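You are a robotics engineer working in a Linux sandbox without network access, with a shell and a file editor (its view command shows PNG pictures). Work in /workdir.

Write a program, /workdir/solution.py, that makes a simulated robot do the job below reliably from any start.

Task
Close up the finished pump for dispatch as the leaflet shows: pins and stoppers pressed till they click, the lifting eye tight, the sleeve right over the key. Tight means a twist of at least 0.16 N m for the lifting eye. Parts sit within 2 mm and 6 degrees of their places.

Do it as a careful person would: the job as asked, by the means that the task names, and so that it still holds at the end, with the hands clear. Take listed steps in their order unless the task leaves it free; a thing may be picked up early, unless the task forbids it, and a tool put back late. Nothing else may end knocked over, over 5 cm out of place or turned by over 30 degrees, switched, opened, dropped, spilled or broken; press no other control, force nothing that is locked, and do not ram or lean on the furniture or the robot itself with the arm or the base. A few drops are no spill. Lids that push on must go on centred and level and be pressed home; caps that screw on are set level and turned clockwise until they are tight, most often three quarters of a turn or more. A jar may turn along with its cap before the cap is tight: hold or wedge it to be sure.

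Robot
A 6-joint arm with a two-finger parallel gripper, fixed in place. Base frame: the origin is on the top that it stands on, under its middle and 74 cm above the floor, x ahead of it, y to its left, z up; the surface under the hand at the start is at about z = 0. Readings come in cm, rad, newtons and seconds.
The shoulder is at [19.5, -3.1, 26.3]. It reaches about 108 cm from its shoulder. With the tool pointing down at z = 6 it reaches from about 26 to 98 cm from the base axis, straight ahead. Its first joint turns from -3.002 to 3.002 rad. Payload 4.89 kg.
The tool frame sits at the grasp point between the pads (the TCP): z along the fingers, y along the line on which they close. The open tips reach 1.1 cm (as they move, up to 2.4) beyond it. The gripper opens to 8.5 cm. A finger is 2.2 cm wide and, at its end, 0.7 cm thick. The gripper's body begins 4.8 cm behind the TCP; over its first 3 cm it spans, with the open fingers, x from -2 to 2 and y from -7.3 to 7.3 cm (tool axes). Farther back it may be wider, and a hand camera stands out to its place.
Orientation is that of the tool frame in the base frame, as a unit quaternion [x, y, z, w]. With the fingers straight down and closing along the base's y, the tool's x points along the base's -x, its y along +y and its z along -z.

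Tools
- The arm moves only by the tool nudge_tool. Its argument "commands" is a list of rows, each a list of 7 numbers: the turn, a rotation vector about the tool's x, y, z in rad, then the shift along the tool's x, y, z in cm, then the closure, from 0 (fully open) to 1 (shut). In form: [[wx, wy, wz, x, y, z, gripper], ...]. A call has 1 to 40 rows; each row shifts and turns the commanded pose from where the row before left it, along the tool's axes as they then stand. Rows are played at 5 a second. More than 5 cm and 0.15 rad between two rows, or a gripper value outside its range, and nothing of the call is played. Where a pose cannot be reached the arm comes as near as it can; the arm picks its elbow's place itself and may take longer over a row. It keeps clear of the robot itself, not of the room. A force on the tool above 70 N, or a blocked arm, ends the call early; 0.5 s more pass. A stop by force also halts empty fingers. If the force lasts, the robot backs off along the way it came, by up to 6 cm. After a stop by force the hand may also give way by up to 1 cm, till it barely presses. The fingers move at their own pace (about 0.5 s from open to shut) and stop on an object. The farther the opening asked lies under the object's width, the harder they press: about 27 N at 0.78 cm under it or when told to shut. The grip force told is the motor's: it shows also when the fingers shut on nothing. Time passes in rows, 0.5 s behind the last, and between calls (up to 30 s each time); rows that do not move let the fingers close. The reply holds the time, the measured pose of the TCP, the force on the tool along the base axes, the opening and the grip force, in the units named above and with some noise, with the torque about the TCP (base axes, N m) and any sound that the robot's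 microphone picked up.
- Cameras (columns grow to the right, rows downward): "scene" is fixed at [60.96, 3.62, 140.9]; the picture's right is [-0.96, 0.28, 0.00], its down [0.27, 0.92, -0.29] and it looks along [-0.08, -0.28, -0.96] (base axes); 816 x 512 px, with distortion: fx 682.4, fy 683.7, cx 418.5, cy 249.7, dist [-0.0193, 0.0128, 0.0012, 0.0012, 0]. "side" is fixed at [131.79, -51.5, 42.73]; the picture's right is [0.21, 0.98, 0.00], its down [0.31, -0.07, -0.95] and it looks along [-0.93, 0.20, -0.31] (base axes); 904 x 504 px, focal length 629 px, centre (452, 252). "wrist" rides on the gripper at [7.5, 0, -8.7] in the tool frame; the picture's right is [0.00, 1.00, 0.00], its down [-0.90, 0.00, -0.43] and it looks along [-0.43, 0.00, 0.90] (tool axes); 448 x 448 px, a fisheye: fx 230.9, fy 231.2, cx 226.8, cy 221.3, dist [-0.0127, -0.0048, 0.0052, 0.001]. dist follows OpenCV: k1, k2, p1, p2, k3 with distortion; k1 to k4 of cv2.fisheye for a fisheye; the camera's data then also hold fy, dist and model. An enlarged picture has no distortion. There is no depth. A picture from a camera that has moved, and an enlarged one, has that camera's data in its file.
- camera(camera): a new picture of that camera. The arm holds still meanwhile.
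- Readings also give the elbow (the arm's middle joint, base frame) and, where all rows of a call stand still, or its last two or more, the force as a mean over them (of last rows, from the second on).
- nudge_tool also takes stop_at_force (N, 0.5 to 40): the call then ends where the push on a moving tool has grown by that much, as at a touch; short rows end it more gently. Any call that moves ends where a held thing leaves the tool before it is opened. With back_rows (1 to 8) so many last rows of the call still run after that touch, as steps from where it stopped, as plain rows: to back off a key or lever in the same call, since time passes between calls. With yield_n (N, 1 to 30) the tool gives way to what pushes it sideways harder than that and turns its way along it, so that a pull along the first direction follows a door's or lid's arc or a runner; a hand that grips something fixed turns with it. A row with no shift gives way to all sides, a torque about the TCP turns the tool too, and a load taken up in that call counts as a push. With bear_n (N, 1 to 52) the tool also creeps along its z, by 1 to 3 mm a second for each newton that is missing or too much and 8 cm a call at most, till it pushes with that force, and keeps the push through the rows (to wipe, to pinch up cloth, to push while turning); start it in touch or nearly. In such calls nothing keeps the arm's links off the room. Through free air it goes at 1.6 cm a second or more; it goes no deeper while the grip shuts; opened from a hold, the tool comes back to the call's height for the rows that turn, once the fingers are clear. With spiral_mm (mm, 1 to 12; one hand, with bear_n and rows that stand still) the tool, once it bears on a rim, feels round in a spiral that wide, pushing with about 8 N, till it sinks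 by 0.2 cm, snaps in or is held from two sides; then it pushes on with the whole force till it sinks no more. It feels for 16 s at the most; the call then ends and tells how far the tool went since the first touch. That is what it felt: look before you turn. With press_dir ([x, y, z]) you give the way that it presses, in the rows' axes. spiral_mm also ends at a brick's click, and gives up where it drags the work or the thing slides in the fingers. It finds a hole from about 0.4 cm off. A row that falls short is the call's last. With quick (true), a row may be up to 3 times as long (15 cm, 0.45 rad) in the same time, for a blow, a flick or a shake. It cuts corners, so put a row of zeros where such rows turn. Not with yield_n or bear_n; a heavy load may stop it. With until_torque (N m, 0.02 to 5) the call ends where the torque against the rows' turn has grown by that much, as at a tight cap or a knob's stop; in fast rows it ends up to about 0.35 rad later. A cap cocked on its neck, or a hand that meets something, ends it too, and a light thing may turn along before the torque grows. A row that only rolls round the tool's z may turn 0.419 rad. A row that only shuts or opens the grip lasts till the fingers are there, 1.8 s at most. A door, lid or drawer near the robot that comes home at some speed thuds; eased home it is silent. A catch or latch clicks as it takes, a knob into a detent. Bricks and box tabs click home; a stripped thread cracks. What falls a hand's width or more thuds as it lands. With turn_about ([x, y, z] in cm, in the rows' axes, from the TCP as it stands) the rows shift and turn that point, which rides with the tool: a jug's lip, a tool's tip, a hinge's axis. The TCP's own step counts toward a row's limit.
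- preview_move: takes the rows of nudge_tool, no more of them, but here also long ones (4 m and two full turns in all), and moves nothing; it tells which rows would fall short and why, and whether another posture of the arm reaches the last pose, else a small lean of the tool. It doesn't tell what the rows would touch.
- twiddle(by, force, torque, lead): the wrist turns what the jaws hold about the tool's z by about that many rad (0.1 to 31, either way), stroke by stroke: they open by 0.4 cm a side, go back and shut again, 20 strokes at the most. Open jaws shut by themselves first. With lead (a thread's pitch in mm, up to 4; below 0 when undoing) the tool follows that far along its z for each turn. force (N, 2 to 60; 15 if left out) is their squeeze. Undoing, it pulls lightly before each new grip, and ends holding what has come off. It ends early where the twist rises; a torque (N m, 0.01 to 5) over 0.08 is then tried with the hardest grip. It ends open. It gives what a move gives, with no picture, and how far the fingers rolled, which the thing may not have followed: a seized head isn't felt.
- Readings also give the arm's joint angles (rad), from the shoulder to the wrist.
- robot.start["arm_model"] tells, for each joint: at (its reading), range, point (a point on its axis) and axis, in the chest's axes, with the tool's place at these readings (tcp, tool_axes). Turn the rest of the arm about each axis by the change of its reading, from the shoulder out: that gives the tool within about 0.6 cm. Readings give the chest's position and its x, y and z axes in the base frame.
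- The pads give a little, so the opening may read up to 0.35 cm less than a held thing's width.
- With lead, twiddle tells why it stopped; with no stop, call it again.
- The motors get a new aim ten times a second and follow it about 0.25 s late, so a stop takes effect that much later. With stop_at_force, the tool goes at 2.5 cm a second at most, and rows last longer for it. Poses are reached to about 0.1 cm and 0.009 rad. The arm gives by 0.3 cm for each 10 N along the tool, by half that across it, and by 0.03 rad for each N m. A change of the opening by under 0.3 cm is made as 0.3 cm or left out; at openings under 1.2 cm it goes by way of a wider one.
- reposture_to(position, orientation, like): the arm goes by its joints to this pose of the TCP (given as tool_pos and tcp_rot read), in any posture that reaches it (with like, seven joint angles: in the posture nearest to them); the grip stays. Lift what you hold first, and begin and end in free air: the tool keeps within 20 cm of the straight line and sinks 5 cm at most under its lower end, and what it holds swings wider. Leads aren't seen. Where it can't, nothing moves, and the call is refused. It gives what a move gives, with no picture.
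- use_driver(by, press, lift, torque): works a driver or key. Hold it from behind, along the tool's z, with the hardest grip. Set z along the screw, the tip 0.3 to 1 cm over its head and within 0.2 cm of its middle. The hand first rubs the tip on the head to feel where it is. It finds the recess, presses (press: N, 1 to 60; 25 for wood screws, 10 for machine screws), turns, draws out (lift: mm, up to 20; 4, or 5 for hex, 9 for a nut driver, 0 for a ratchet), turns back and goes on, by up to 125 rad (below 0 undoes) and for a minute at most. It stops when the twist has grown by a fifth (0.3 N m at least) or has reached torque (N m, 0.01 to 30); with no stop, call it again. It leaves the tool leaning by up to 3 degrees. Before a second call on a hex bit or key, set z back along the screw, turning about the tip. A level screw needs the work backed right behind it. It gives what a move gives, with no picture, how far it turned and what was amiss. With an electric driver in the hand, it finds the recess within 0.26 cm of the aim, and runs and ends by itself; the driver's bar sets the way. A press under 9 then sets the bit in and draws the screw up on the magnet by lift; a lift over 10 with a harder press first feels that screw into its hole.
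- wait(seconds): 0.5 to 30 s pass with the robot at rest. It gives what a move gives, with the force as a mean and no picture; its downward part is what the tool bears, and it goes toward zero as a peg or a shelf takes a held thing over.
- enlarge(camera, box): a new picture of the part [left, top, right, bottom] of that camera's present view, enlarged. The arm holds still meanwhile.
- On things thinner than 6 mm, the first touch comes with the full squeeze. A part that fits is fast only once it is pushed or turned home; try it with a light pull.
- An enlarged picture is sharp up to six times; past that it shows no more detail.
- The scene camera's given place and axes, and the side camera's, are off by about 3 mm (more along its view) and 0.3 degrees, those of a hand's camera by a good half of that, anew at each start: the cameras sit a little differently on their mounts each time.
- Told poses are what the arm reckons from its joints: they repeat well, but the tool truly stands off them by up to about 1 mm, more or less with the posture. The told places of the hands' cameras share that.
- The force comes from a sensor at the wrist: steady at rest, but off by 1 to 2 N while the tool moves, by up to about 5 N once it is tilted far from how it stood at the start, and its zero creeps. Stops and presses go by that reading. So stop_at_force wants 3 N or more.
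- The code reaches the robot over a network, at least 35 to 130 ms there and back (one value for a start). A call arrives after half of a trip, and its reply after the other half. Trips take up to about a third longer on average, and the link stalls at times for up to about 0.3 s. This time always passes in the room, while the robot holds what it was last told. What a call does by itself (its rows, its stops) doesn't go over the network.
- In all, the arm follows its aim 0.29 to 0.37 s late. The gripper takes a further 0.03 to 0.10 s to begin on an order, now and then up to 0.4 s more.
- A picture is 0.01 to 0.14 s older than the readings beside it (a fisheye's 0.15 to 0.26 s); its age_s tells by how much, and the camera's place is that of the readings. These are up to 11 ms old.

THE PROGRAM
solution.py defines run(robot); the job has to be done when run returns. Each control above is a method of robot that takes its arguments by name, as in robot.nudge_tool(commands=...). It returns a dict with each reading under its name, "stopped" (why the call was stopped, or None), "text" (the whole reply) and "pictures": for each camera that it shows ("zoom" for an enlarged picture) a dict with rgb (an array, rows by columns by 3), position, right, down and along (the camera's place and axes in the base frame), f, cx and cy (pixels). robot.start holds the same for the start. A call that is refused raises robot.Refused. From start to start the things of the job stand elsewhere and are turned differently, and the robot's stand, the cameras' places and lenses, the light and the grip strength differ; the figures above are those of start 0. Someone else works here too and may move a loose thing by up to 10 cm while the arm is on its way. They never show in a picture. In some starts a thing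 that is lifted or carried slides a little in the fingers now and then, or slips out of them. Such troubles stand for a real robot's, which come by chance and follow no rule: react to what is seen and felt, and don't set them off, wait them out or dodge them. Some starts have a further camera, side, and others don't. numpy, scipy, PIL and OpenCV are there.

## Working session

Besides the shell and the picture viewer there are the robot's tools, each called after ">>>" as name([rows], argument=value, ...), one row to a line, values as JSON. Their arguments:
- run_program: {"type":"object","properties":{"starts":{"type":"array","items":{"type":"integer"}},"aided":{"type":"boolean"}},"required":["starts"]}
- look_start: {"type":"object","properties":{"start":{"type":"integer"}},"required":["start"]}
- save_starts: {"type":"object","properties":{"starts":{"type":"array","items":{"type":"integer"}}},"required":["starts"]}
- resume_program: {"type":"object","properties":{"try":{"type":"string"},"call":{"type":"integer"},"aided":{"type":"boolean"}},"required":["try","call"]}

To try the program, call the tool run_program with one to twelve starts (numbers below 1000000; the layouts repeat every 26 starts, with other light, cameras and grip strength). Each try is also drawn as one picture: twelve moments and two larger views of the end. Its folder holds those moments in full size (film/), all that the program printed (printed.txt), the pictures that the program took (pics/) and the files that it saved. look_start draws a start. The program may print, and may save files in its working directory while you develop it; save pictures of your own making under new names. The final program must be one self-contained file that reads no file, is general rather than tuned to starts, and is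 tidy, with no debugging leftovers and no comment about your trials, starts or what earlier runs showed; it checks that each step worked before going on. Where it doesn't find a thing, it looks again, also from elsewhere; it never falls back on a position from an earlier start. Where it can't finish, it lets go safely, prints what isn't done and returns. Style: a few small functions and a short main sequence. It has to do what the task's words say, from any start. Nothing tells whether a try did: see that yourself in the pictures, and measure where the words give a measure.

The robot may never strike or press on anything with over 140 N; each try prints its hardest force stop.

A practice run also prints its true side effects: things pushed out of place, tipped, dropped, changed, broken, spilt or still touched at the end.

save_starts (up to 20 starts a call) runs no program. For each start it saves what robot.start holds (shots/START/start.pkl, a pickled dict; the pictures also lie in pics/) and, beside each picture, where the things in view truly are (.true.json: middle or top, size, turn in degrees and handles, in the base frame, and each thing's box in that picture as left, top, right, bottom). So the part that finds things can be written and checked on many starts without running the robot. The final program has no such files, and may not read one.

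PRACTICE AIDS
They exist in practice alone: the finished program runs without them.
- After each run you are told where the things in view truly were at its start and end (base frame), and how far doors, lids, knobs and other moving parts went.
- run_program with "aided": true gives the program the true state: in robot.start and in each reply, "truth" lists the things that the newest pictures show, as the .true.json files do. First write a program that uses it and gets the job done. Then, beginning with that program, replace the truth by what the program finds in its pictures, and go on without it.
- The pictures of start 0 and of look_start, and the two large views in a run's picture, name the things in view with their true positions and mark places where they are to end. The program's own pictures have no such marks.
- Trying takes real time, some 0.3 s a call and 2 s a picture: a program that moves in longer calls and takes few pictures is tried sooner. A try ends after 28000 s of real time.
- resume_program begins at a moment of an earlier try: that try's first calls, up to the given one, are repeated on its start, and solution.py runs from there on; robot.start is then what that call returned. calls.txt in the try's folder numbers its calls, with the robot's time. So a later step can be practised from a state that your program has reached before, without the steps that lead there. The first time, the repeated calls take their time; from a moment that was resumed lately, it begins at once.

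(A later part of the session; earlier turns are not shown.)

```bash
cd /workdir && cat t53.py t52.py; cat build.sh final.sh; cat x/log.py
```

```text
from dev import *
def state(r,s,seat):
    L,N=getlog(r,s)
    i,a,k=[(i,a,k) for i,a,k in N if a[0]=='leaflet'][0]
    k2=[k for i,a,k in N if a[0]=='pump' and 'pump' in k][0]; pump=unplain(k2['pump']); pump.pose=inv(k2['scene'])@pump.pose
    j=max(j for j in range(i+1) if L[j][0]=='enlarge'); sh=shot_of(L[j]); p=Picture(sh,campose(sh))
    sc,leaf=find_leaflet(pump,p); rear=find_rear(pump,leaf,p)
    for t in (leaf,rear): t.pose=k2['scene']@t.pose
    st=[unplain(k['state']) for i,a,k in N if a[0]=='STATE' and a[1]==seat][0]; b=Bench(**st['bench']); b.fixed=[leaf,rear]
    return b
if __name__=='__main__':
  for r,s in ((35,108),(31,82),(35,103),(35,104),(35,106),(34,98),(34,99),(34,90)):
    try: b=state(r,s,12)
    except IndexError: continue
    P=inv(b.pump.pose); eye=[t for t in b.loose if t.name=='eye'][0]
    sp=free_spots(b,eye)
    part,plan=choose(b,SEATS[12])
    print(s,'eye',apply(P,eye.centre[None]).round(),'spots',apply(P,np.array(sp))[:,:2].round().tolist(),[round(norm((q-SHOULDER)[:2])) for q in sp],'plan',round(plan.cost,1),plan.hold.width,(P@plan.goal)[:3,3].round(),plan.goal[:3,2].round(2),np.degrees(np.arccos(-np.array([(part.pose @ plan.grip)[2, 2], (plan.goal @ plan.grip)[2, 2]]))).round())
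    print('   ',[(round(c,1),h.width) for c,h,g in ranked_grasps(eye,KINDS['eye'].holds,b.things(but=eye))][:12])
from dev import *
part=int(sys.argv[1])
for d in sorted(glob.glob('runs/03[45]_start*'))[part::2]:
    r,s=d.split('/')[1].split('_start'); L,N=getlog(r,s)
    i,a,k=[(i,a,k) for i,a,k in N if a[0]=='leaflet'][0]
    k2=[k for i,a,k in N if a[0]=='pump' and 'pump' in k][0]; pump=unplain(k2['pump']); pump.pose=inv(k2['scene'])@pump.pose
    j=max(j for j in range(i+1) if L[j][0]=='enlarge'); sh=shot_of(L[j]); p=Picture(sh,campose(sh))
    sc,leaf=find_leaflet(pump,p); rear=find_rear(pump,leaf,p)
    out=[]
    front=(inv(pump.pose)@rear.pose)[1,3]-20
    for t in (leaf,rear): t.pose=k2['scene']@t.pose
    for n,(i,a,k) in enumerate(N):
        if a[0]=='STATE' and a[1] in (2,3,9,10,11,12,14):
            st=unplain(k['state']); b=Bench(**st['bench']); b.fixed=[leaf,rear]
            old=[aa for _,aa,_ in N[n:n+6] if aa[0]=='PLAN']
            if not old: continue
            if a[1]==14:
                m=[kk for _,aa,kk in N[n:n+3] if aa[0]=='mouth']
            try: _,plan=choose(b,SEATS[a[1]]); c=plan.cost
            except Setback: c=99
            if a[1]!=14 and abs(c-old[0][2])>0.5 or c>30: out.append((a[1],round(float(old[0][2]),1),round(float(c),1)))
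    print(s,round(sc,2),'front',round(front,1),out,flush=True)
#!/bin/bash
# build.sh [extra files]: concatenates the modules (and development extras) into solution.py
cd /workdir; cat src/[a-w]_*.py "$@" > solution.py; python -m py_compile solution.py && wc -l solution.py
#!/bin/bash
# final.sh [target]: the program without its development lines
cd /workdir; cat src/[a-w]_*.py | grep -v '#DEV$' > ${1:-solution.py}; python -m py_compile ${1:-solution.py} && wc -l ${1:-solution.py}


import pickle, time, traceback, base64
class Logged:
    def __init__(s, robot):
        s._r, s.start, s.Refused = robot, dict(robot.start), robot.Refused
        s.log = [('start', {}, s.pack(robot.start))] * (1 + (RESUME['call'] if 'RESUME' in globals() else 0))
    def pack(s, reply):
        out = {k: v for k, v in reply.items() if k != 'pictures'}; out['pictures'] = {}
        for k, p in (reply.get('pictures') or {}).items():
            out['pictures'][k] = {**{a: b for a, b in p.items() if a != 'rgb'}}
        return out
    def __getattr__(s, name):
        def call(**kw):
            if 'RESUME' in globals() and len(s.log) > RESUME['call'] + RESUME.get('budget', 400): raise KeyboardInterrupt
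            reply = getattr(s._r, name)(**kw); s.log.append((name, kw, s.pack(reply))); return reply
        return call
NOTES, LINES = [], []
def note(*a, **k):
    NOTES.append((len(ROBOT.log) - 1, a, plain(k)))
    LINES.append(' '.join([f'[{len(ROBOT.log) - 1}]', *[str(np.round(x, 2) if isinstance(x, (float, np.ndarray)) else x) for x in a]]))
_print = print
def print(*a): _print(f'[{len(ROBOT.log) - 1}]', *a); note('PRINT', *map(str, a))
def plain(x):
    if isinstance(x, Thing):
        b = x.shape.blocks[0]
        return ('thing', x.name, x.pose.copy(), (b.half_x, b.half_y, b.at.copy()))
    if isinstance(x, (list, tuple)): return [plain(y) for y in x]
    if isinstance(x, dict): return {k: plain(v) for k, v in x.items()}
    return x.copy() if isinstance(x, np.ndarray) else x
def unplain(x):
    if isinstance(x, (list, tuple)) and len(x) >= 3 and isinstance(x[0], str) and x[0] == 'thing':
        shape = Shape(1, plain=[Block(x[3][0], x[3][1], 1, 0, 14)]) if x[1] == 'bin' else seal_shape(x[3][0], at=x[3][2] if np.ndim(x[3][2]) else np.diag([1, x[3][2], 1, 1])) if 'seal' in x[1] and len(x) > 3 else SHAPES.get(x[1])
        return Thing(x[1], shape, x[2])
    if isinstance(x, (list, tuple)): return [unplain(y) for y in x]
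    if isinstance(x, dict): return {k: unplain(v) for k, v in x.items()}
    return x
_fill, _take_stock, _run, ALL_SEATS = fill, take_stock, run, list(SEATS)
def fill(arm, bench, seat):
    lenses = {k: {**{a: b for a, b in p.items() if a != 'rgb'}, 'shape': p['rgb'].shape} for k, p in ROBOT.start['pictures'].items()}
    note('STATE', ALL_SEATS.index(seat), seat.name, round(time.process_time()), state=dict(arm={k: v for k, v in vars(arm).items() if k not in ('robot', 'hold')}, bench=vars(bench), lenses=lenses))
    if 'RESUME' in globals() and ALL_SEATS.index(seat) > RESUME['last']: raise KeyboardInterrupt
    return _fill(arm, bench, seat)
_scan, _hunt, SURVEYS = scan, hunt, []
def scan(arm, bench, side):
    n = len(ROBOT.log); _scan(arm, bench, side)
    if len(ROBOT.log) > n: note('SCAN', len(ROBOT.log) - n, 'lacks', bench.lacking(), round(time.process_time()))
def hunt(arm, bench, near):
    n = len(ROBOT.log); _hunt(arm, bench, near); SURVEYS.append(len(ROBOT.log) - n)
    note('SURVEY', SURVEYS[-1], 'lacks', bench.lacking(), round(time.process_time()))
    if sum(SURVEYS) > 500: print('too many surveys'); raise KeyboardInterrupt
def take_stock(arm):
    if 'RESUME' not in globals(): return _take_stock(arm)
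    state = unplain(RESUME['state']); vars(arm).update(state['arm']); bench = Bench(**state['bench'])
    if 'experiment' in globals(): experiment(arm, bench); raise KeyboardInterrupt
    return bench
def run(robot):
    global ROBOT
    np.set_printoptions(precision=3, suppress=True, linewidth=200)
    ROBOT = Logged(robot); t0 = time.process_time()
    if 'RESUME' in globals():
        ROBOT.start = dict(tool_pos=[0, 0, 0], tcp_rot=[0, 0, 0, 1], ft_force=[0] * 3, torque=[0] * 3, gripper_width=0, gripper_force=0, pictures={k: {**p, 'rgb': np.zeros(p['shape'])} for k, p in RESUME['state']['lenses'].items()})
        del SEATS[:RESUME['seat']]
    if 'ONLY' in globals(): SEATS[:] = [ALL_SEATS[i] for i in ONLY]
    try:
        _run(ROBOT)
    except KeyboardInterrupt: pass
    except Exception:
        print(traceback.format_exc()[-900:])
    finally:
        pickle.dump((ROBOT.log, NOTES), open('log.pkl', 'wb')); open('notes.txt', 'w').write('\n'.join(LINES) + '\n'); _print('calls', len(ROBOT.log), 'cpu', round(time.process_time() - t0))
```

```bash
cd /workdir && cat src/h_find.py
```

```text
# ---------------------------------------------------------------- finding things

WANTED = ['rest', 'rack', *(seat.name for seat in SEATS)]
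WORK_AREA = 55                    # how far from the pump things are looked for


@dataclass
class Bench:
    """What is known to stand on the bench."""
    pump: Thing
    fixed: list = field(default_factory=list)
    loose: list = field(default_factory=list)
    fitted: list = field(default_factory=list)        # parts in their seats, in the pump's frame
    ground: list = field(default_factory=list)        # places where the bench has borne something
    hints: list = field(default_factory=list)         # (match, thing) that the scene camera left in doubt
    mistakes: list = field(default_factory=list)      # places where the scene camera is not to be trusted
    shunned: list = field(default_factory=list)       # grasps that went wrong

    def assembly(self):
        return [self.pump, *(part.at(self.pump.pose @ part.pose) for part in self.fitted)]

    def things(self, but=None):
        return [STAND, *self.assembly(), *self.fixed, *(t for t in self.loose if t is not but)]

    def lacking(self):
        names = [thing.name for thing in self.loose + self.fitted]
        return [name for name in KINDS if names.count(name) < WANTED.count(name)]

    def inset(self, places):
        """How far within the proven part of the bench each place lies."""
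        corners = np.vstack([apply(thing.pose, thing.shape.skin) for thing in [self.pump, *self.fixed]])
        hull = cv2.convexHull(np.float32([*self.ground, *corners[:, :2]]))
        return np.array([cv2.pointPolygonTest(hull, (x, y), True) for x, y, _ in places])

    def is_open(self, place):
        """Whether the hand has any business at this place."""
        return distances([STAND, *self.fixed], place, 1) > 0

    def is_free(self, place):
        """Whether a part at this place is not one already known, nor a seat's or a proven look-alike."""
        parts = [thing for thing in self.loose if KINDS[thing.name].holds]
        return (self.is_open(place)
                and all(norm(part.centre - place) > min(2.5, 0.7 * part.shape.radius) for part in parts)
                and all(norm(self.part_at(seat).centre - place) > 0.7 for seat in SEATS)
                and sum(norm(mistake - place) < 1 for mistake in self.mistakes) < 3)

    def part_at(self, seat):
        """The seat's part, as it would sit there."""
        return Thing(seat.name, SHAPES[seat.name], self.pump.pose @ seat.pose)

    def perched(self, name):
        """Parts of this name, as they would stand on their holders."""
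        return [Thing(name, SHAPES[name], holder.pose @ pose(place))
                for holder in self.loose for on, place in KINDS[name].perches if holder.name == on]

    def add(self, thing):
        self.loose.append(thing)
        if not is_on_pump(thing):
            self.ground.append(thing.centre[:2])


def bearing(place):
    return math.atan2(place[1] - SHOULDER[1], place[0] - SHOULDER[0])


def stand_by(arm, angle, things):
    """Takes the hand high up, toward this bearing."""
    arm.travel(links(np.array([[np.clip(angle, -1.8, 1.8), 0, 1.5, 1.5, PI / 2, 0]]))[0][0], things)


def find_pump(arm):
    shape, ahead = SHAPES['pump'], bearing(arm.pose[:3, 3])
    for swing in (0, 1, -1):
        if swing:
            stand_by(arm, ahead + swing, [STAND])
        picture = arm.scene_picture()
        for spot in spots(picture, shape, detailed, TOP)[:25]:
            guesses = [Thing('pump', shape, pose(spot * (1, 1, 0)) @ spin) for spin in spins(90)]
            score, pump = best_of(guesses, picture, 9)
            if score > 0.45:
                return pump
    raise Setback('the pump is not in sight')


def pointing(place, back, tilts):
    """Tool poses that point at the place from so far back, from all round."""
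    return np.vstack([pose(place) @ spins(12) @ pose(turn=(PI + tilt) * Y) @ pose(-back * Z) for tilt in tilts])


def viewpoints(place, back, things, tilts=(0, 0.4, -0.4, 0.8)):
    """Tool poses from which to look at the place, and the cost of each."""
    tools = pointing(place, back, tilts)
    costs = crowding(tools, hand_balls(8.5), things) + crowding(raised(tools, -3), hand_balls(8.5), things)
    return tools, costs + sight_cost(tools, place, things) + 2 + 2 * tools[:, 2, 2]


def go_and_look(arm, place, back, things, tilts=(0, 0.4, -0.4, 0.8), earlier=()):
    """Points the hand at the place, from another side than in the earlier pictures, if it can."""
    tools, costs = viewpoints(place, back, things, tilts)
    costs += 0.03 * norm(tools - arm.pose, axis=(1, 2))
    for picture in earlier:
        apart = unit((tools @ HAND_CAMERA)[:, :3, 3] - place) - unit(picture.eye - place)
        costs += 3 * np.exp(-(norm(apart, axis=1) / 0.5) ** 2)
    for best in np.argsort(costs)[:min(3, np.isfinite(costs).sum())]:
        with suppress(Setback):
            return arm.play(arm.way_to(tools[best], things))
    return False


def reconcile(rough, sightings):
    """The pump's pose, and the camera's error on its mount, that explain these (picture, pump) best."""
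    slack = np.array([1, 1, 0.05, 0.001, 0.001, 0.03, 0.2, 0.2, 0.2, 0.004, 0.004, 0.004])
    points = np.array([(x, y, TOP) for x in range(-8, 16, 2) for y in (-4, 0, 4)])

    def poses(amounts):
        shift, turn, camera_shift, camera_turn = np.split(amounts * slack, 4)
        return rough.pose @ pose(shift, turn), pose(camera_shift, camera_turn)

    def misses(amounts):
        (pump_pose, mount), rows = poses(amounts), [amounts]
        for picture, pump in sightings:
            seen = apply(pump.pose, points)
            drawn = apply(picture.pose @ inv(picture.pose @ mount) @ pump_pose, points)
            miss = (picture.project(drawn) - picture.project(seen))[picture.shows(seen)]
            rows.append(miss.ravel() / picture.pixels_per_cm(seen.mean(0)) / (0.02 * len(miss) ** 0.5))
        return np.concatenate(rows)

    return poses(least_squares(misses, np.zeros(12)).x)


def calibrate(arm, bench):
    """Looks at the pump from several sides, which tells its pose and how both cameras sit."""
    pictures, sightings, rough, arm.mount_error = [], [], bench.pump, pose()
    for x, back, tilts in ((2, 20, [0]), (SMALL_PORT, 9, [0]), (LARGE_PORT, 9, [0]), (SMALL_PORT, 10, [0.5, -0.5]),
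                           (LARGE_PORT, 10, [0.5, -0.5]), (BOSS, 8, [0])):
        place = apply(rough.pose, np.array([(x, 0, TOP)]))[0]
        if go_and_look(arm, place, back, bench.things(), tilts, pictures):
            pictures.append(arm.hand_picture(place, 0.45 * back + 4))
            pump = best_of([rough], pictures[-1], 2.5)[1]
            score, pump = refined(pump, pictures[-1], pose(place), [0.3, 0.3, 0.3, 0.005, 0.005, 0.02], 0.4)
            sightings += [(pictures[-1], pump)] if score > 0.4 else []
    if len(sightings) < 3:
        raise Setback('the pump is not where the scene camera shows it')
    pump_pose, arm.mount_error = reconcile(rough, sightings)
    bench.pump, arm.scene_error = rough.at(pump_pose), pump_pose @ inv(rough.pose) @ arm.scene_error


def find_leaflet(pump, picture):
    """The leaflet, which stands alongside the pump: (match, thing)."""
    guesses = [Thing('leaflet', SHAPES['leaflet'], pump.pose @ side @ pose((x, y, 0), turn * Z))
               for side in spins(2) for x in (-12, -4, 4, 12) for y in (18, 26, 34, 42)
               for turn in np.linspace(-0.48, 0.48, 17)]
    score, leaflet = best_of(guesses, picture, 5.5)
    for _ in range(3):                                # its grid looks much the same a column farther on
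        others = [leaflet.at(leaflet.pose @ pose((x, y, 0))) for x in (-8, 0, 8) for y in (-2, 0, 2)]
        score, leaflet = surest([(score, leaflet), *(best_of([other], picture, 1) for other in others)])
    return score, leaflet


def find_rear(pump, leaflet, picture):
    """The back of the bench, from where the blue bins begin: little of it is in sight, so the hand keeps out."""
    behind = pump.pose @ spins(2)[int((inv(pump.pose) @ leaflet.pose)[1, 3] < 0)]
    cells = np.stack(np.meshgrid(np.arange(-WORK_AREA, WORK_AREA), np.arange(20, 30), [0]), -1)[:, :, 0]
    pixels = [picture.project(apply(behind, cells + z * Z)).astype(np.float32) for z in (1, 10)]
    tall = np.min([cv2.remap(blue_areas(picture), places, None, cv2.INTER_NEAREST) for places in pixels], 0)
    front = cells[tall.sum(1) > 3, 0, 1].min(initial=29) - 1.5
    return Thing('rear', Shape(1, plain=[Block(WORK_AREA + 20, 20, 0, -5, 14)]), behind @ pose((front + 20) * Y))


def turned(thing, angle):
    return thing.at(pose(thing.centre, angle * Z) @ pose(-thing.centre) @ thing.pose)


def turned_about(thing):
    """The thing, turned on the spot in each way that looks different."""
    fold = KINDS[thing.name].fold if abs(thing.pose[2, 2]) > 0.99 else 1
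    count = 2 * math.ceil(thing.shape.radius / thing.shape.grain)
    return [turned(thing, 2 * PI * i / count) for i in range(1 if fold == ROUND else count // fold)]


def on_holders(name, picture, bench):
    """How well a thing of this name fits each of its perches: (match, thing)."""
    return [best_of(turned_about(thing), picture, 0.4, bench.things()) for thing in bench.perched(name)]


def on_bench(name, picture, bench):
    """Where things of this name seem to lie on the bench: (match, thing)."""
    kind, shape, known = KINDS[name], SHAPES[name], bench.things()
    places = spots(picture, shape, kind.cue, 1)
    places = places[~picture.hidden(places * (1, 1, 0.2), known)]
    lying = [Thing(name, shape, pose(place * (1, 1, 0)) @ resting(name, kind.rests[0])) for place in places
             if norm(place - bench.pump.centre) < WORK_AREA and bench.is_free(place)]
    return [best_of(turned_about(thing), picture, 0.7 * shape.radius, known) for thing in lying]


def unperched(name, picture, bench):
    """Sightings on the bench of things that have no holder to be looked at first."""
    return [] if KINDS[name].perches else on_bench(name, picture, bench)


def refit(rough, picture, screens):
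    """The thing, slid and turned any way round on its support to fit the picture: (match, thing)."""
    thing = best_of(turned_about(rough), picture, min(2, rough.shape.radius), screens)[1]
    return surest(best_of([way], picture, 0, screens) for way in (thing, turned(thing, PI)))


def confirm(rough, arm, bench):
    """Adds the thing to the bench if a closer picture bears it out; returns whether it did."""
    known, sure = bench.things(), KINDS[rough.name].sure
    score, thing = refit(rough, arm.scene_picture(rough.centre, rough.shape.radius + 1.5), known)
    points = apply(thing.pose, thing.shape.skin)
    stands_clear = distances(known, points[points[:, 2] < 0.4], 1).min(initial=1) > 0.5       # no mere corner
    is_trusted = stands_clear and all(norm(thing.centre - place) > 1 for place in bench.mistakes)
    note('confirm', thing.name, score, thing.centre, is_trusted, thing=thing)  #DEV
    if score > sure and is_trusted and bench.is_free(thing.centre):
        bench.add(thing)
    elif score > 0.5 * sure:
        bench.hints.append((score - 0.2 * (not is_trusted), thing))
    return thing in bench.loose


def scene_views(arm, bench):
    """Ever more of the scene camera's pictures, each with the way in which it is searched."""
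    yield arm.scene_picture(), unperched
    for holder in [thing for thing in bench.loose if not KINDS[thing.name].holds]:
        yield arm.scene_picture(holder.centre, holder.shape.radius + 1), on_holders
    for place in sorted(grid(WORK_AREA, 24), key=lambda place: abs(place) @ (1, 3, 0)):
        yield arm.scene_picture(apply(bench.pump.pose, place[None])[0], 20), on_bench


def scan(arm, bench, side):
    """Finds the things that are lacking, if they lie in their usual way and in the scene camera's sight."""
    if bench.lacking():
        stand_by(arm, bearing(bench.pump.centre) + side, bench.things())
    views, tried = scene_views(arm, bench), []
    while bench.lacking() and (view := next(views, None)):
        picture, sightings = view
        for name in bench.lacking():
            fits = sightings(name, picture, bench) if SHAPES[name].grain * picture.scale() > 0.6 else []
            for rough in distinct(fit for fit in fits if fit[0] > 0.65 * KINDS[name].sure):
                is_new = all(norm(rough.centre - thing.centre) > 0.5 for thing in tried if thing.name == name)
                if is_new and name in bench.lacking() and bench.is_free(rough.centre):
                    confirm(rough, arm, bench)
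                    tried.append(rough)


def two_views(arm, place, radius, things):
    """Close pictures of what is within radius of the place, from two sides."""
    pictures = []
    for _ in range(2):
        go_and_look(arm, place, 6 + radius, things, earlier=pictures)
        pictures.append(arm.hand_picture(place, radius + 2.5))
    return pictures


def unsupported(thing, others):
    """By how much the thing would be sunk in the bench or in another, or float over all that could bear it."""
    points, cores = apply(thing.pose, thing.shape.corners), apply(thing.pose, thing.shape.cores)
    lowest, solids = points[:, 2].min(), [other for other in others if other.name != 'rack']
    sunk = max(-distances(solids, points, 0).min() - 0.3, -2 * distances(solids, cores, 0).min(initial=0))
    return max(-lowest - 0.2, sunk, min(lowest, distances(others, points, 2).min()) - 0.3)


def fit_freely(name, place, pictures, known):
    """The thing near the place in these two pictures, tipped in any way: (match, thing)."""
    shape, fits = SHAPES[name], []
    blur, slack = shape.radius / 14, [0.3, 0.3, 0.3, 0.15, 0.15, 0.15]
    offsets = grid(shape.radius, 2 * blur)
    depths = np.outer(np.arange(-2, 3, blur), unit(pictures[0].eye - place))

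    def rough(way):
        first, thing = placed(Thing(name, shape, pose(place) @ way), pictures[0], offsets, blur)
        second, thing = placed(thing, pictures[1], depths, blur)
        return first + second, thing

    for tip in np.radians(np.arange(0, KINDS[name].tip + 1, 15)):
        for _, thing in sorted(map(rough, attitudes(name, tip)), key=lambda fit: -fit[0])[:5]:
            thing.pose = align([thing], pictures, pose(thing.centre), slack, 3 * blur, known) @ thing.pose
            score, thing = agreed(thing, pictures, pose(thing.centre), slack, blur, known)
            fits.append((score - unsupported(thing, known), thing))
    note('rank', np.argmax([f[0] for f in fits]))  #DEV
    return surest(fits)


def fit_anyhow(name, place, pictures, bench):
    """The thing near the place, on its holder or on the bench unless it is plainly tipped: (match, thing)."""
    known = bench.things()
    score, tipped = fit_freely(name, place, pictures, known)
    plain = [thing for thing in bench.perched(name) if norm(thing.centre - tipped.centre) < 1]
    plain += [tipped.at(pose(tipped.centre * (1, 1, 0)) @ resting(name, turn)) for turn in KINDS[name].rests]
    plain = [refit(thing, picture, known)[1] for thing in plain for picture in pictures]
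    fits = [agreed(thing, pictures, pose(thing.centre), [0.3, 0.3, 0.05, 0, 0, 0.15], 0.3, known) for thing in plain]
    note('free', score, tipped.centre, 'plain', np.array([f[0] for f in fits]))  #DEV
    return surest([(score - 0.1, tipped), *((fit - unsupported(thing, known), thing) for fit, thing in fits)])


def inspect(arm, bench, guesses):
    """Looks closely at these guesses in turn, and adds the lacking things that are really there."""
    for guess in guesses:
        if guess.name in bench.lacking() and bench.is_free(guess.centre):
            pictures = two_views(arm, guess.centre, 1.5 * guess.shape.radius, bench.things())
            score, thing = fit_anyhow(guess.name, guess.centre, pictures, bench)
            for back, p in ((2, pictures[0]), (0, pictures[1])): note('locate', guess.name, score, thing.centre, thing.pose[:3, 2], thing=thing, lead=guess.centre, camera=p.pose, back=back, screens=p.screens[0].pose, w=arm.opening)  #DEV
            if score > KINDS[guess.name].sure and bench.is_free(thing.centre):
                bench.add(thing)


def locate(arm, bench, name, place):
    """Looks down with the hand's camera for a lacking thing that lies within some 12 cm of the place."""
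    kind, shape, known = KINDS[name], SHAPES[name], bench.things()
    if name not in bench.lacking() or not go_and_look(arm, place, 18, known, (0, 0.4, 0.8)):
        return
    picture = arm.hand_picture(place, 12)
    ends = picture.place_of(picture.project(spots(picture, shape, kind.cue, place[2])), 0)
    hits = [first_hit(picture.eye, end, known) for end in ends]
    guesses = [Thing(name, shape, pose(hit) @ resting(name, kind.rests[0])) for hit in hits if bench.is_open(hit)]
    guesses += [thing for thing in bench.perched(name) if picture.shows(thing.centre)]
    fits = [best_of(turned_about(guess), picture, shape.radius) for guess in guesses]
    fits = [(score - 0.02 * norm(thing.centre - place), thing) for score, thing in fits
            if score > 0.2 and bench.is_free(thing.centre)]
    note('leads', name, place, len(guesses), [(round(s, 2), *t.centre.round()) for s, t in sorted(fits, key=lambda f: -f[0])[:1]], wide=picture.pose, bench=vars(bench))  #DEV
    inspect(arm, bench, distinct(fits)[:3])


def hunt(arm, bench, near):
    """Looks for what is lacking: with the scene camera, then closely at its hints, then from near outward."""
    for side in (1.3, -1.3):
        scan(arm, bench, side)
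    hints, bench.hints = [hint for hint in bench.hints if hint[1].name in bench.lacking()], []
    inspect(arm, bench, distinct(hint for hint in hints if bench.is_free(hint[1].centre))[:8])
    places = apply(bench.pump.pose, grid(WORK_AREA, 15))
    for place in sorted(filter(bench.is_open, places[bench.inset(places) > -10]), key=lambda p: norm(p - near)):
        for name in bench.lacking():
            locate(arm, bench, name, place)


def review(arm, bench, name, place):
    """Keeps what still lies as it did, and looks for the rest: first for this part, near this place."""
    stand_by(arm, bearing(bench.pump.centre) + 1.3, bench.things())
    earlier, bench.loose = bench.loose, []
    inspect(arm, bench, [thing for thing in earlier if not confirm(thing, arm, bench)])
    locate(arm, bench, name, place)
    hunt(arm, bench, place)


def find_mouth(arm, bench, sleeve):
    """Looks at one end of the sleeve, to make sure which is the open one."""
    tools, costs = viewpoints(sleeve.centre, 10, bench.things())
    facing = unit((tools @ HAND_CAMERA)[:, :3, 3] - sleeve.centre) @ sleeve.pose[:3, 2]
    best = np.argmin(costs - 8 * abs(facing).clip(0, 0.7))
    if costs[best] == np.inf:
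        return
    arm.travel(tools[best], bench.things())
    picture, others = arm.hand_picture(sleeve.centre, 5.5), bench.things(but=sleeve)
    end_for_end = pose(2 * sleeve.shape.centre, PI * Y)
    open_toward = sleeve.at(sleeve.pose @ end_for_end) if facing[best] > 0 else sleeve
    score, open_toward = best_of([open_toward], picture, 0.6, others)
    note('mouth', score, match(Thing('mouth', MOUTH, open_toward.pose), picture, others), facing[best], thing=open_toward, tool=arm.pose, w=arm.opening)  #DEV
    if score < 0.8 * KINDS['sleeve'].sure:
        raise Setback('the sleeve is not where it was')
    is_open = match(Thing('mouth', MOUTH, open_toward.pose), picture, others) > 0.6
    sleeve.pose = open_toward.pose if is_open else open_toward.pose @ end_for_end


def take_stock(arm):
    """Learns where everything stands."""
    bench = Bench(find_pump(arm))
    sighted = []
    for side in (1.3, -1.3):
        stand_by(arm, bearing(bench.pump.centre) + side, bench.things())
        picture = arm.scene_picture()
        sighted.append((*find_leaflet(bench.pump, picture), picture))
        if sighted[-1][0] > 0.5:
            break
    _, leaflet, picture = surest(sighted)
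    note('leaflet', _, leaflet.pose[:3, 3], thing=leaflet)  #DEV
    bench.fixed = [leaflet, find_rear(bench.pump, leaflet, picture)]
    calibrate(arm, bench)
    for thing in bench.fixed:
        thing.pose = arm.scene_error @ thing.pose
    note('pump', bench.pump.pose[:3, 3], arm.mount_error[:3, 3], pump=bench.pump, mount=arm.mount_error, scene=arm.scene_error)  #DEV
    hunt(arm, bench, bench.pump.centre)
    return bench
```

```bash
cd /workdir && cat src/i_skills.py
```

```text
# ---------------------------------------------------------------- looking at a seat

def pump_shift(bench, picture, place, screens):
    """How the pump appears moved near the place in this picture, through the arm's small errors."""
    slack = [0.07, 0.07, 0.07, 0.002, 0.002, 0.005]
    return align(bench.assembly(), [picture], pose(place), slack, 0.22, screens)


def contrast(pictures, home, inner, outer):
    """By how much red, green and blue are lighter on the inner line than on the outer, at this seat."""
    return np.mean([p.colour(apply(home.pose, inner)) - p.colour(apply(home.pose, outer)) for p in pictures], 0)


def seal_in_view(home, pictures):
    """The seal in its port or on the port's rim; None if the port's blue ledge lies bare."""
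    radius, overhang = home.shape.blocks[0].half_x + 0.1, 0
    rim = apply(home.pose @ spins(48), np.array([(radius, -0.01, 0.5), (radius, 0.01, 0.5)]))
    for picture in pictures:
        edges = nearest_edges(picture, picture.project(rim), 0.5 * picture.pixels_per_cm(home.centre))[0]
        beyond = norm((picture.place_of(edges, rim[0, 0, 2]) - home.centre)[:, :2], axis=1) - radius
        overhang = max(overhang, np.percentile(beyond, 90))
    tint = contrast(pictures, home, circle(radius - 0.4, 0.45), circle(radius + 0.25, 0.45)) @ (-1, 0, 1)
    for back, picture in ((2, pictures[0]), (0, pictures[1])): note('examine', home.name, overhang, tint, thing=home, camera=picture.pose, back=back, screens=picture.screens[0].pose, w=5)  #DEV
    if overhang > 0.11:
        return best_of([home.at(home.pose @ pose(0.35 * Z))], pictures[0], radius)[1]
    return home if tint < 0.11 else None


def part_in_view(home, pictures, others):
    """The part in its seat or just above it; None if there is none."""
    kind, grain, fits = KINDS[home.name], home.shape.grain, []
    if home.name == 'key': note('keyway', contrast(pictures, home, loop(1.4, 0.2, 0.2, 0.6), loop(2.2, 1.1, 1, 0)).mean())  #DEV
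    if home.name == 'key' and contrast(pictures, home, loop(1.4, 0.2, 0.2, 0.6), loop(2.2, 1.1, 1, 0)).mean() > 0:
        return None                                   # the bare keyway has the key's outline, but is light
    for out, picture in itertools.product(np.linspace(0, kind.entry, 1 + math.ceil(kind.entry / 0.6)), pictures):
        guesses = [home.at(home.pose @ pose(out * Z) @ way)
                   for way in spins(48)[:1 if kind.fold == ROUND else 48 // kind.fold]]
        reach, tilt = (0.7, 0.12) if out else (0.2, 0.05)
        part = search(guesses, picture, grid(reach, grain), 0.6 * grain, others)
        fits.append(agreed(part, pictures, part.pose, [0.15, 0.15, 0.3, tilt, tilt, 0.1], 0.35, others))
    score, part = surest(fits)
    for back, picture in ((2, pictures[0]), (0, pictures[1])): note('examine', home.name, score, match(part, picture, others), np.array([f[0] for f in fits]), (inv(home.pose) @ part.pose)[:3, 3], turn_between(home.pose, part.pose), thing=part, camera=picture.pose, back=back, screens=picture.screens[0].pose, w=1)  #DEV
    return part if score > kind.sure and (inv(home.pose) @ part.pose)[2, 3] > -0.25 else None


def examine(arm, bench, seat):
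    """The part that lies in or on the seat, as seen from two sides; None if there is none."""
    home = bench.part_at(seat)
    pictures = two_views(arm, home.centre, home.shape.radius, [*bench.things(), home])
    for picture in pictures:
        picture.pose = inv(pump_shift(bench, picture, home.centre, [home])) @ picture.pose
    return seal_in_view(home, pictures) if 'seal' in seat.name else part_in_view(home, pictures, bench.assembly())


def misfit(bench, seat, part):
    """How far the part is off its seat: sideways, outward, and in its turn."""
    home = bench.part_at(seat)
    offset = (part.centre - home.centre) @ home.pose[:3, :3]
    turns = np.array([turn_between(home.pose @ spin, part.pose) for spin in spins(seat.fold)])
    return norm(offset[:2]), offset[2], norm(turns * (1, 1, seat.fold < ROUND), axis=1).min()


def is_home(bench, seat, part):
    limits = (0.25, 0.35 if seat.name in ('pin', 'sleeve') else 0.2, 0.11)        # these are felt home
    return part is not None and np.all(np.less(misfit(bench, seat, part), limits))


def is_started(bench, seat, part):
    """Whether the part has found its seat, and only has to be nudged, pressed or screwed home."""
    return part is not None and np.all(np.less(misfit(bench, seat, part), (*KINDS[seat.name].astray, 0.2)))


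# ---------------------------------------------------------------- fetching a part

def free_spots(bench, part):
    """A few places on the bench, within easy reach, with much room round them."""
    places = apply(bench.pump.pose, grid(WORK_AREA, 2)) * (1, 1, 0)
    room = distances(bench.things(but=part), places + 0.3 * Z, 10) - part.shape.radius
    inside = bench.inset(places)
    merit = np.minimum(room, inside) - 0.25 * (abs(norm((places - SHOULDER)[:, :2], axis=1) - 60) - 12).clip(0)
    merit[(room < 1) | (inside < 2)] = -np.inf
    chosen = []
    while merit.max() > -np.inf and len(chosen) < 4:
        chosen.append(places[merit.argmax()])
        merit[norm(places - chosen[-1], axis=1) < 8] = -np.inf
    return chosen


def choose(bench, seat):
    """The part that is easiest to bring to this seat, or that is in its way, and the plan for it."""
    goals = bench.pump.pose @ seat.pose @ spins(seat.fold)
    parts = [part for part in bench.loose if part.name == seat.name]
    parts = list(filter(is_on_pump, parts)) or parts
    options = [(part, direct_plan(part, goals, bench.things(but=part), bench.shunned)) for part in parts]
    if not any(plan and plan.cost < 7 + plan.hold.risk for _, plan in options):
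        options += [(part, detour_plan(part, goals, bench.things(but=part), free_spots(bench, part), bench.shunned))
                    for part in parts]
    options = [(part, plan) for part, plan in options if plan]
    if not options:
        bench.mistakes += [part.centre for part in parts]
        raise Setback(f'no {seat.name} is to be had')
    return min(options, key=lambda option: option[1].cost)


def in_fingers(arm, part, hold, grip):
    """The part in the tool's frame, once the fingers have centred it and perhaps squashed it."""
    held = part.at(inv(arm.pose) @ part.pose)
    held.pose[1, 3] = inv(grip)[1, 3] + hold.nudge
    if hold.soft:
        squash = np.diag([1, (arm.opening + 0.15) / hold.width, 1, 1])
        held.shape = seal_shape(hold.width / 2, at=inv(held.pose) @ squash @ held.pose)
    return held


def approach(arm, bench, part, plan):
    """Hovers over the part and corrects its pose; returns whether it lies as the plan takes it to."""
    arm.grasp = part.pose @ plan.grip
    arm.grip(plan.hold.wide)
    arm.travel(hover(arm.grasp, plan.hold), bench.things())
    picture, others = arm.hand_picture(part.centre, part.shape.radius + 1.2), bench.things(but=part)
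    (score, expected), (better, moved) = best_of([part], picture, 0.25, others), refit(part, picture, others)
    sure = KINDS[part.name].sure
    note('hover', part.name, score, expected.centre - part.centre, 'MOVED' if better > max(score + 0.1, sure) else '', better, len(outline([part], picture, others)) / len(outline([part], picture)), thing=moved if better > max(score + 0.1, sure) else expected, tool=arm.pose, w=arm.opening)  #DEV
    if better > max(score + 0.1, sure):
        part.pose = moved.pose
        return False
    if score > 0.8 * sure:
        part.pose = expected.pose
    elif len(outline([part], picture, others)) > 0.8 * len(outline([part], picture)):       # nothing hides it
        bench.loose.remove(part)
        bench.mistakes.append(part.centre)
        raise Setback(f'the {part.name} is not where it was')
    return True


def pick_up(arm, bench, part, plan):
    tool, arm.clicked = part.pose @ plan.grip, False
    bench.loose.remove(part)
    arm.settle(hover(tool, plan.hold, 0.25))
    if arm.feel(tool, 5, 0.2) < 0.2:
        arm.grip(plan.hold.shut)
        arm.held, arm.hold = in_fingers(arm, part, plan.hold, plan.grip), plan.hold
        arm.first_opening = arm.opening
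    note('gripped', arm.opening, arm.squeeze, plan.hold.width, (inv(tool) @ arm.pose)[:3, 3], bool(arm.held))  #DEV
    if not arm.is_holding():
        let_go(arm, plan.hold)
        raise Setback(f'the fingers missed the {part.name}')
    if arm.feel(way_out(arm.pose, plan.hold, part), 18, 0.4) > 1:
        let_go(arm, plan.hold)
        raise Setback(f'the {part.name} does not come along')
    check_grip(arm)


def let_go(arm, hold):
    """Opens the fingers and draws back."""
    arm.held = None
    arm.grip(hold.wide)
    arm.move(hover(arm.pose, hold))


def check_grip(arm):
    if not arm.is_holding():
        raise Setback(f'the {arm.held.name} slipped out of the fingers')


def check_bite(arm):
    """A part that has slid to the pads' edge, so that they have closed in, would spring out under a push."""
    check_grip(arm)
    if arm.opening < arm.first_opening - 0.1 and not arm.hold.soft:
        raise Setback(f'the {arm.held.name} is barely held')


def lay_down(arm, bench, lie):
    part, tool = Thing(arm.held.name, SHAPES[arm.held.name], lie), lie @ inv(arm.held.pose)
    tool = raised(tool, max(0, 0.1 - pad_corners(tool, arm.hold.gripped)[:, 2].min()))
    arm.travel(raised(tool, 3), bench.things())
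    check_grip(arm)
    arm.move(raised(tool, 1.5))
    arm.feel(tool, 4)
    let_go(arm, arm.hold)
    locate(arm, bench, part.name, part.centre)


def put_aside(arm, bench):
    """Lays the held part on a free spot, tilted as little as its lie on the bench allows."""
    grip, name = inv(arm.held.pose), arm.held.name
    upright = resting(name, turn_between(pose(), pose(turn=PI * Y) @ arm.held.pose))
    for lies in (ways_to_lie(name, KINDS[name].rests), [upright]):
        ways = ways_down(lies, arm.hold, grip, free_spots(bench, arm.held), bench.things())
        if ways:
            return lay_down(arm, bench, ways[0][1])
    raise Setback(f'there is no room to put the {name} down')


def fetch(arm, bench, seat):
    """Gets a part for the seat into the hand, by way of a better place if need be; returns its goal."""
    for _ in range(6):
        for part in bench.loose:
            if part.name == seat.name == 'sleeve' and not is_on_pump(part):
                find_mouth(arm, bench, part)
        part, plan = choose(bench, seat)
        note('PLAN', seat.name, plan.cost, plan.seated, part.centre, 'width', plan.hold.width, 'tilts', np.degrees(np.arccos(-np.array([(part.pose @ plan.grip)[2, 2], (plan.goal @ plan.grip)[2, 2]]).clip(-1, 1))).round())  #DEV
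        if approach(arm, bench, part, plan):
            pick_up(arm, bench, part, plan)
            if plan.seated:
                return plan.goal
            lay_down(arm, bench, plan.goal)
    raise Setback(f'the {seat.name} does not come to lie well')


# ---------------------------------------------------------------- fitting a part

def find_in_hand(arm, picture, screens, trust):
    """The held part in the picture: near where it was, unless having slid fits better by more than trust."""
    part, grain = arm.held.at(arm.pose @ arm.held.pose), arm.held.shape.grain
    pads = arm.pose @ pose((tip_reach(arm.opening) - 0.5) * Z)
    score, steady = refined(part, picture, pads, [0.2, 0.1, 0.05, 0.02, 0.03, 0.04], 0.35, screens)
    offsets, fits = grid(1, grain) @ pads[:3, [0, 2, 1]].T, []
    for angle in np.linspace(-0.6, 0.6, 9):
        swung = steady.at(pads @ pose(turn=angle * Y) @ inv(pads) @ steady.pose)
        fit, swung = placed(swung, picture, offsets, 0.6 * grain, screens)
        fits.append((fit - 0.4 * abs(angle), swung))
    better, slid = refined(surest(fits)[1], picture, pads, [0.2, 0.03, 0.2, 0.02, 0.1, 0.04], 0.2, screens)
    note('hand', part.name, score, (inv(pads) @ steady.pose @ inv(part.pose) @ pads)[:3, 3], turn_between(pads, steady.pose @ inv(part.pose) @ pads), 'SLID' if score < 0.3 or better - 0.8 * norm(turn_between(steady.pose, slid.pose)) > score + trust else 'slid', better, (inv(pads) @ slid.pose @ inv(part.pose) @ pads)[:3, 3], turn_between(pads, slid.pose @ inv(part.pose) @ pads), arm.squeeze, thing=steady, held=arm.held, tool=arm.pose, w=arm.opening)  #DEV
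    if max(score, better - 0.15) < 0.3:
        raise Setback(f'the {part.name} does not lie well in the fingers')
    return slid if score < 0.3 or better - 0.8 * norm(turn_between(steady.pose, slid.pose)) > score + trust else steady


def line_up(arm, bench, goal, trust):
    """Looks at the held part before its seat: corrects its pose in the hand and returns the seat's."""
    arm.travel(goal @ pose((KINDS[arm.held.name].entry + LOOKOUT) * Z) @ inv(arm.held.pose), bench.things())
    check_grip(arm)
    part = arm.held.at(arm.pose @ arm.held.pose)
    picture = arm.hand_picture((part.centre + goal[:3, 3]) / 2, part.shape.radius + 3)
    part = find_in_hand(arm, picture, bench.assembly(), trust)
    arm.held.pose = inv(arm.pose) @ part.pose
    note('pump', (pump_shift(bench, picture, goal[:3, 3], [part]) @ goal)[:3, 3] - goal[:3, 3])  #DEV
    return pump_shift(bench, picture, goal[:3, 3], [part]) @ goal


def try_in(arm, goal):
    """Feels the held part into its seat, as far as the fingers can take it; returns whether it went."""
    kind, grip, inward = KINDS[arm.held.name], inv(arm.held.pose), -goal[:3, 2]
    short = shortfall(arm.held.name, arm.hold, grip)

    def is_in():
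        note('in', (inv(goal) @ arm.pose @ arm.held.pose)[:3, 3], short, arm.force, bool(arm.stopped), arm.clicked, arm.squeeze)  #DEV
        check_grip(arm)
        *aside, out = (inv(goal) @ arm.pose @ arm.held.pose)[:3, 3]
        return norm(aside) < 0.5 and out < max(kind.caught, short + 0.15)

    if short > kind.short[1] + 0.3:
        raise Setback(f'the {arm.held.name} has slid too far in the fingers')
    arm.settle(goal @ pose((kind.entry + 0.6) * Z) @ grip)
    check_bite(arm)
    arm.feel(goal @ pose((short - GIVE * kind.push) * Z) @ grip, max(4, kind.push))
    if kind.push and not is_in():
        check_bite(arm)
        arm.bear(inward, kind.push, 3, spiral_mm=4)
        note('SPIRAL', arm.text[-130:])  #DEV
    if is_in() and kind.push and short < 0.1:
        arm.bear(inward, kind.push, 12, yield_n=2)
    if is_in():
        return True
    arm.move(goal @ pose((kind.entry + LOOKOUT) * Z) @ grip)
    return False


def set_in(arm, bench, goal):
    if not any(try_in(arm, line_up(arm, bench, goal, trust)) for trust in (0.17, 0.06, 0.06)):
        raise Setback(f'the {arm.held.name} does not go in')
    let_go(arm, arm.hold)


def centre_seal(arm, bench, seat):
    """Nudges a seal that has stayed on its port's rim to the middle, from two sides in turn."""
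    if not is_started(bench, seat, seal := examine(arm, bench, seat)) or is_home(bench, seat, seal):
        return seal
    home, hold = bench.part_at(seat), KINDS[seat.name].holds[1]
    tools = np.array([tool for _, tool in grasps(home.at(home.pose @ pose(0.5 * Z)), [hold])])
    costs, way = visit_cost(tools, hold, home.centre, bench.things()), unit((seal.centre - home.centre) * (1, 1, 0))
    for _ in range(2):
        tool = tools[np.argmin(costs - 10 * abs(tools[:, :3, 1] @ way))]
        arm.grip(hold.width + 2.6)
        arm.travel(raised(tool, 2), bench.things())
        arm.feel(tool, 4)
        arm.grip(hold.width - 0.15)
        let_go(arm, hold)
        way = tool[:3, 0]
    return examine(arm, bench, seat)


def press(arm, bench, seat):
    """Presses a pin or a stopper with the shut fingertips until it clicks home."""
    part = bench.part_at(seat)
    top = apply(part.pose, part.shape.corners.max(0) * Z[None])[0]
    tools = np.array([raised(tool, 1.1 * abs(tool[2, 0])) for tool in pointing(top, tip_reach(0), [0, 0.25, -0.25])])
    hand = hand_balls(0)
    costs = crowding(raised(tools, 0.1), hand, bench.things()) + crowding(raised(tools, 3, 4), hand, [])
    tool = tools[np.argmin(costs + 20 * abs(tools[:, 2, 0]) + 0.2 * norm(tools - arm.pose, axis=(1, 2)))]
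    arm.grip(0)
    arm.travel(raised(tool, 3), [*bench.things(), part])
    arm.settle(raised(tool, 1.5))
    for force in (26, 38):
        out = arm.feel(raised(tool, -GIVE * force - 0.4), force) - GIVE * force - 0.4
        note('press', out, arm.force, bool(arm.stopped), arm.clicked, abs(tool[2, 0]))  #DEV
        if out < 0.2 and arm.clicked:
            break
    arm.move(raised(tool, 3))
    if out >= 0.2:
        raise Setback(f'the {seat.name} sticks before it clicks')
    return examine(arm, bench, seat)


def screw_in(arm, bench, seat):
    """Turns the eye, half a turn at a time, until it is tight."""
    eye = examine(arm, bench, seat)
    if not is_started(bench, seat, eye):
        raise Setback('the eye does not stand in its hole')
    home = bench.part_at(seat)
    across = eye.pose[:3, 0] @ home.pose[:3, :2]
    eye.pose = home.pose @ pose(misfit(bench, seat, eye)[1] * Z, math.atan2(across[1], across[0]) * Z)
    tool = next(tool for _, tool in grasps(eye, KINDS['eye'].holds[:1]))
    roll = joints(tool)[0, 5]
    start = (roll + PI / 2) % PI - PI / 2             # the wrist's angle at which the first stroke begins
    tool = tool @ pose(turn=(start - roll) * Z)
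    arm.grip(5.2)
    arm.travel(raised(tool, 4), [*bench.things(), eye])
    for _ in range(24):
        arm.settle(tool)
        arm.grip(0)
        rows = math.ceil((PI / 2 - start) / 0.085)
        arm.send([(0, 0, (PI / 2 - start) / rows, 0, 0, 0)] * rows, bear_n=3, until_torque=0.25)
        note('stroke', arm.pose[:3, 3], arm.opening, arm.force, arm.torque, (arm.stopped or '')[:50])  #DEV
        arm.aim, tight = arm.pose, 'torque' in (arm.stopped or '')
        tool = raised(tool, arm.pose[2, 3] - tool[2, 3]) @ pose(turn=(-PI / 2 - start) * Z)
        start = -PI / 2
        arm.grip(5.2)
        if tight:
            arm.move(raised(arm.pose, 4))
            return examine(arm, bench, seat)
        arm.move(tool @ pose(turn=PI / 2 * Z))
    raise Setback('the eye does not get tight')


FASTENERS = {'large seal': centre_seal, 'small seal': centre_seal, 'pin': press, 'stopper': press, 'eye': screw_in}


# ---------------------------------------------------------------- the job

def free_hand(arm, bench):
    if arm.is_holding():
        put_aside(arm, bench)
    arm.held = None


def regroup(arm, bench, seat):
    """After a setback: frees the hand and looks for the parts anew; returns the one at the seat, if any."""
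    place = first_hit(arm.pose[:3, 3], arm.pose[:3, 3] * (1, 1, 0), bench.things())
    free_hand(arm, bench)
    bench.loose = [thing for thing in bench.loose if not is_on_pump(thing)]
    part = examine(arm, bench, seat)
    if part is None:
        review(arm, bench, seat.name, place)
    return part


def fill(arm, bench, seat):
    """Fills one seat, trying anew where something goes wrong; returns whether it is filled."""
    fastened = missed = False
    for attempt in range(16):
        try:
            part = regroup(arm, bench, seat) if attempt else None
            if part is None and all(thing.name != seat.name for thing in bench.loose):
                if missed:
                    break
                missed = True                         # it may have been taken for another part
                bench.mistakes += [thing.centre for thing in bench.loose if KINDS[thing.name].holds]
                raise Setback('there is none in sight')
            if not is_home(bench, seat, part) and (fastened or not is_started(bench, seat, part)):
                fastened = False
                bench.loose += [part] if part else []
                set_in(arm, bench, fetch(arm, bench, seat))
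            fastened = True
            part = FASTENERS.get(seat.name, examine)(arm, bench, seat)
            if not is_home(bench, seat, part):
                raise Setback(f'the {seat.name} does not sit right')
            bench.fitted.append(part.at(inv(bench.pump.pose) @ part.pose))
            return True
        except (Setback, arm.robot.Refused) as trouble:
            print(f'{seat.name}: {trouble}')
            bench.shunned.append(arm.grasp)
    return False


def run(robot):
    arm, bench, todo = Arm(robot), None, list(SEATS)
    try:
        bench = take_stock(arm)
        while todo and fill(arm, bench, todo[0]):
            todo.pop(0)
        free_hand(arm, bench)
        stand_by(arm, bearing(bench.pump.centre) + 1, bench.things())
    except (Setback, robot.Refused) as trouble:
        print(trouble)
    print('Not fitted: ' + ', '.join(seat.name for seat in todo) if todo else 'The pump is closed up.')
```

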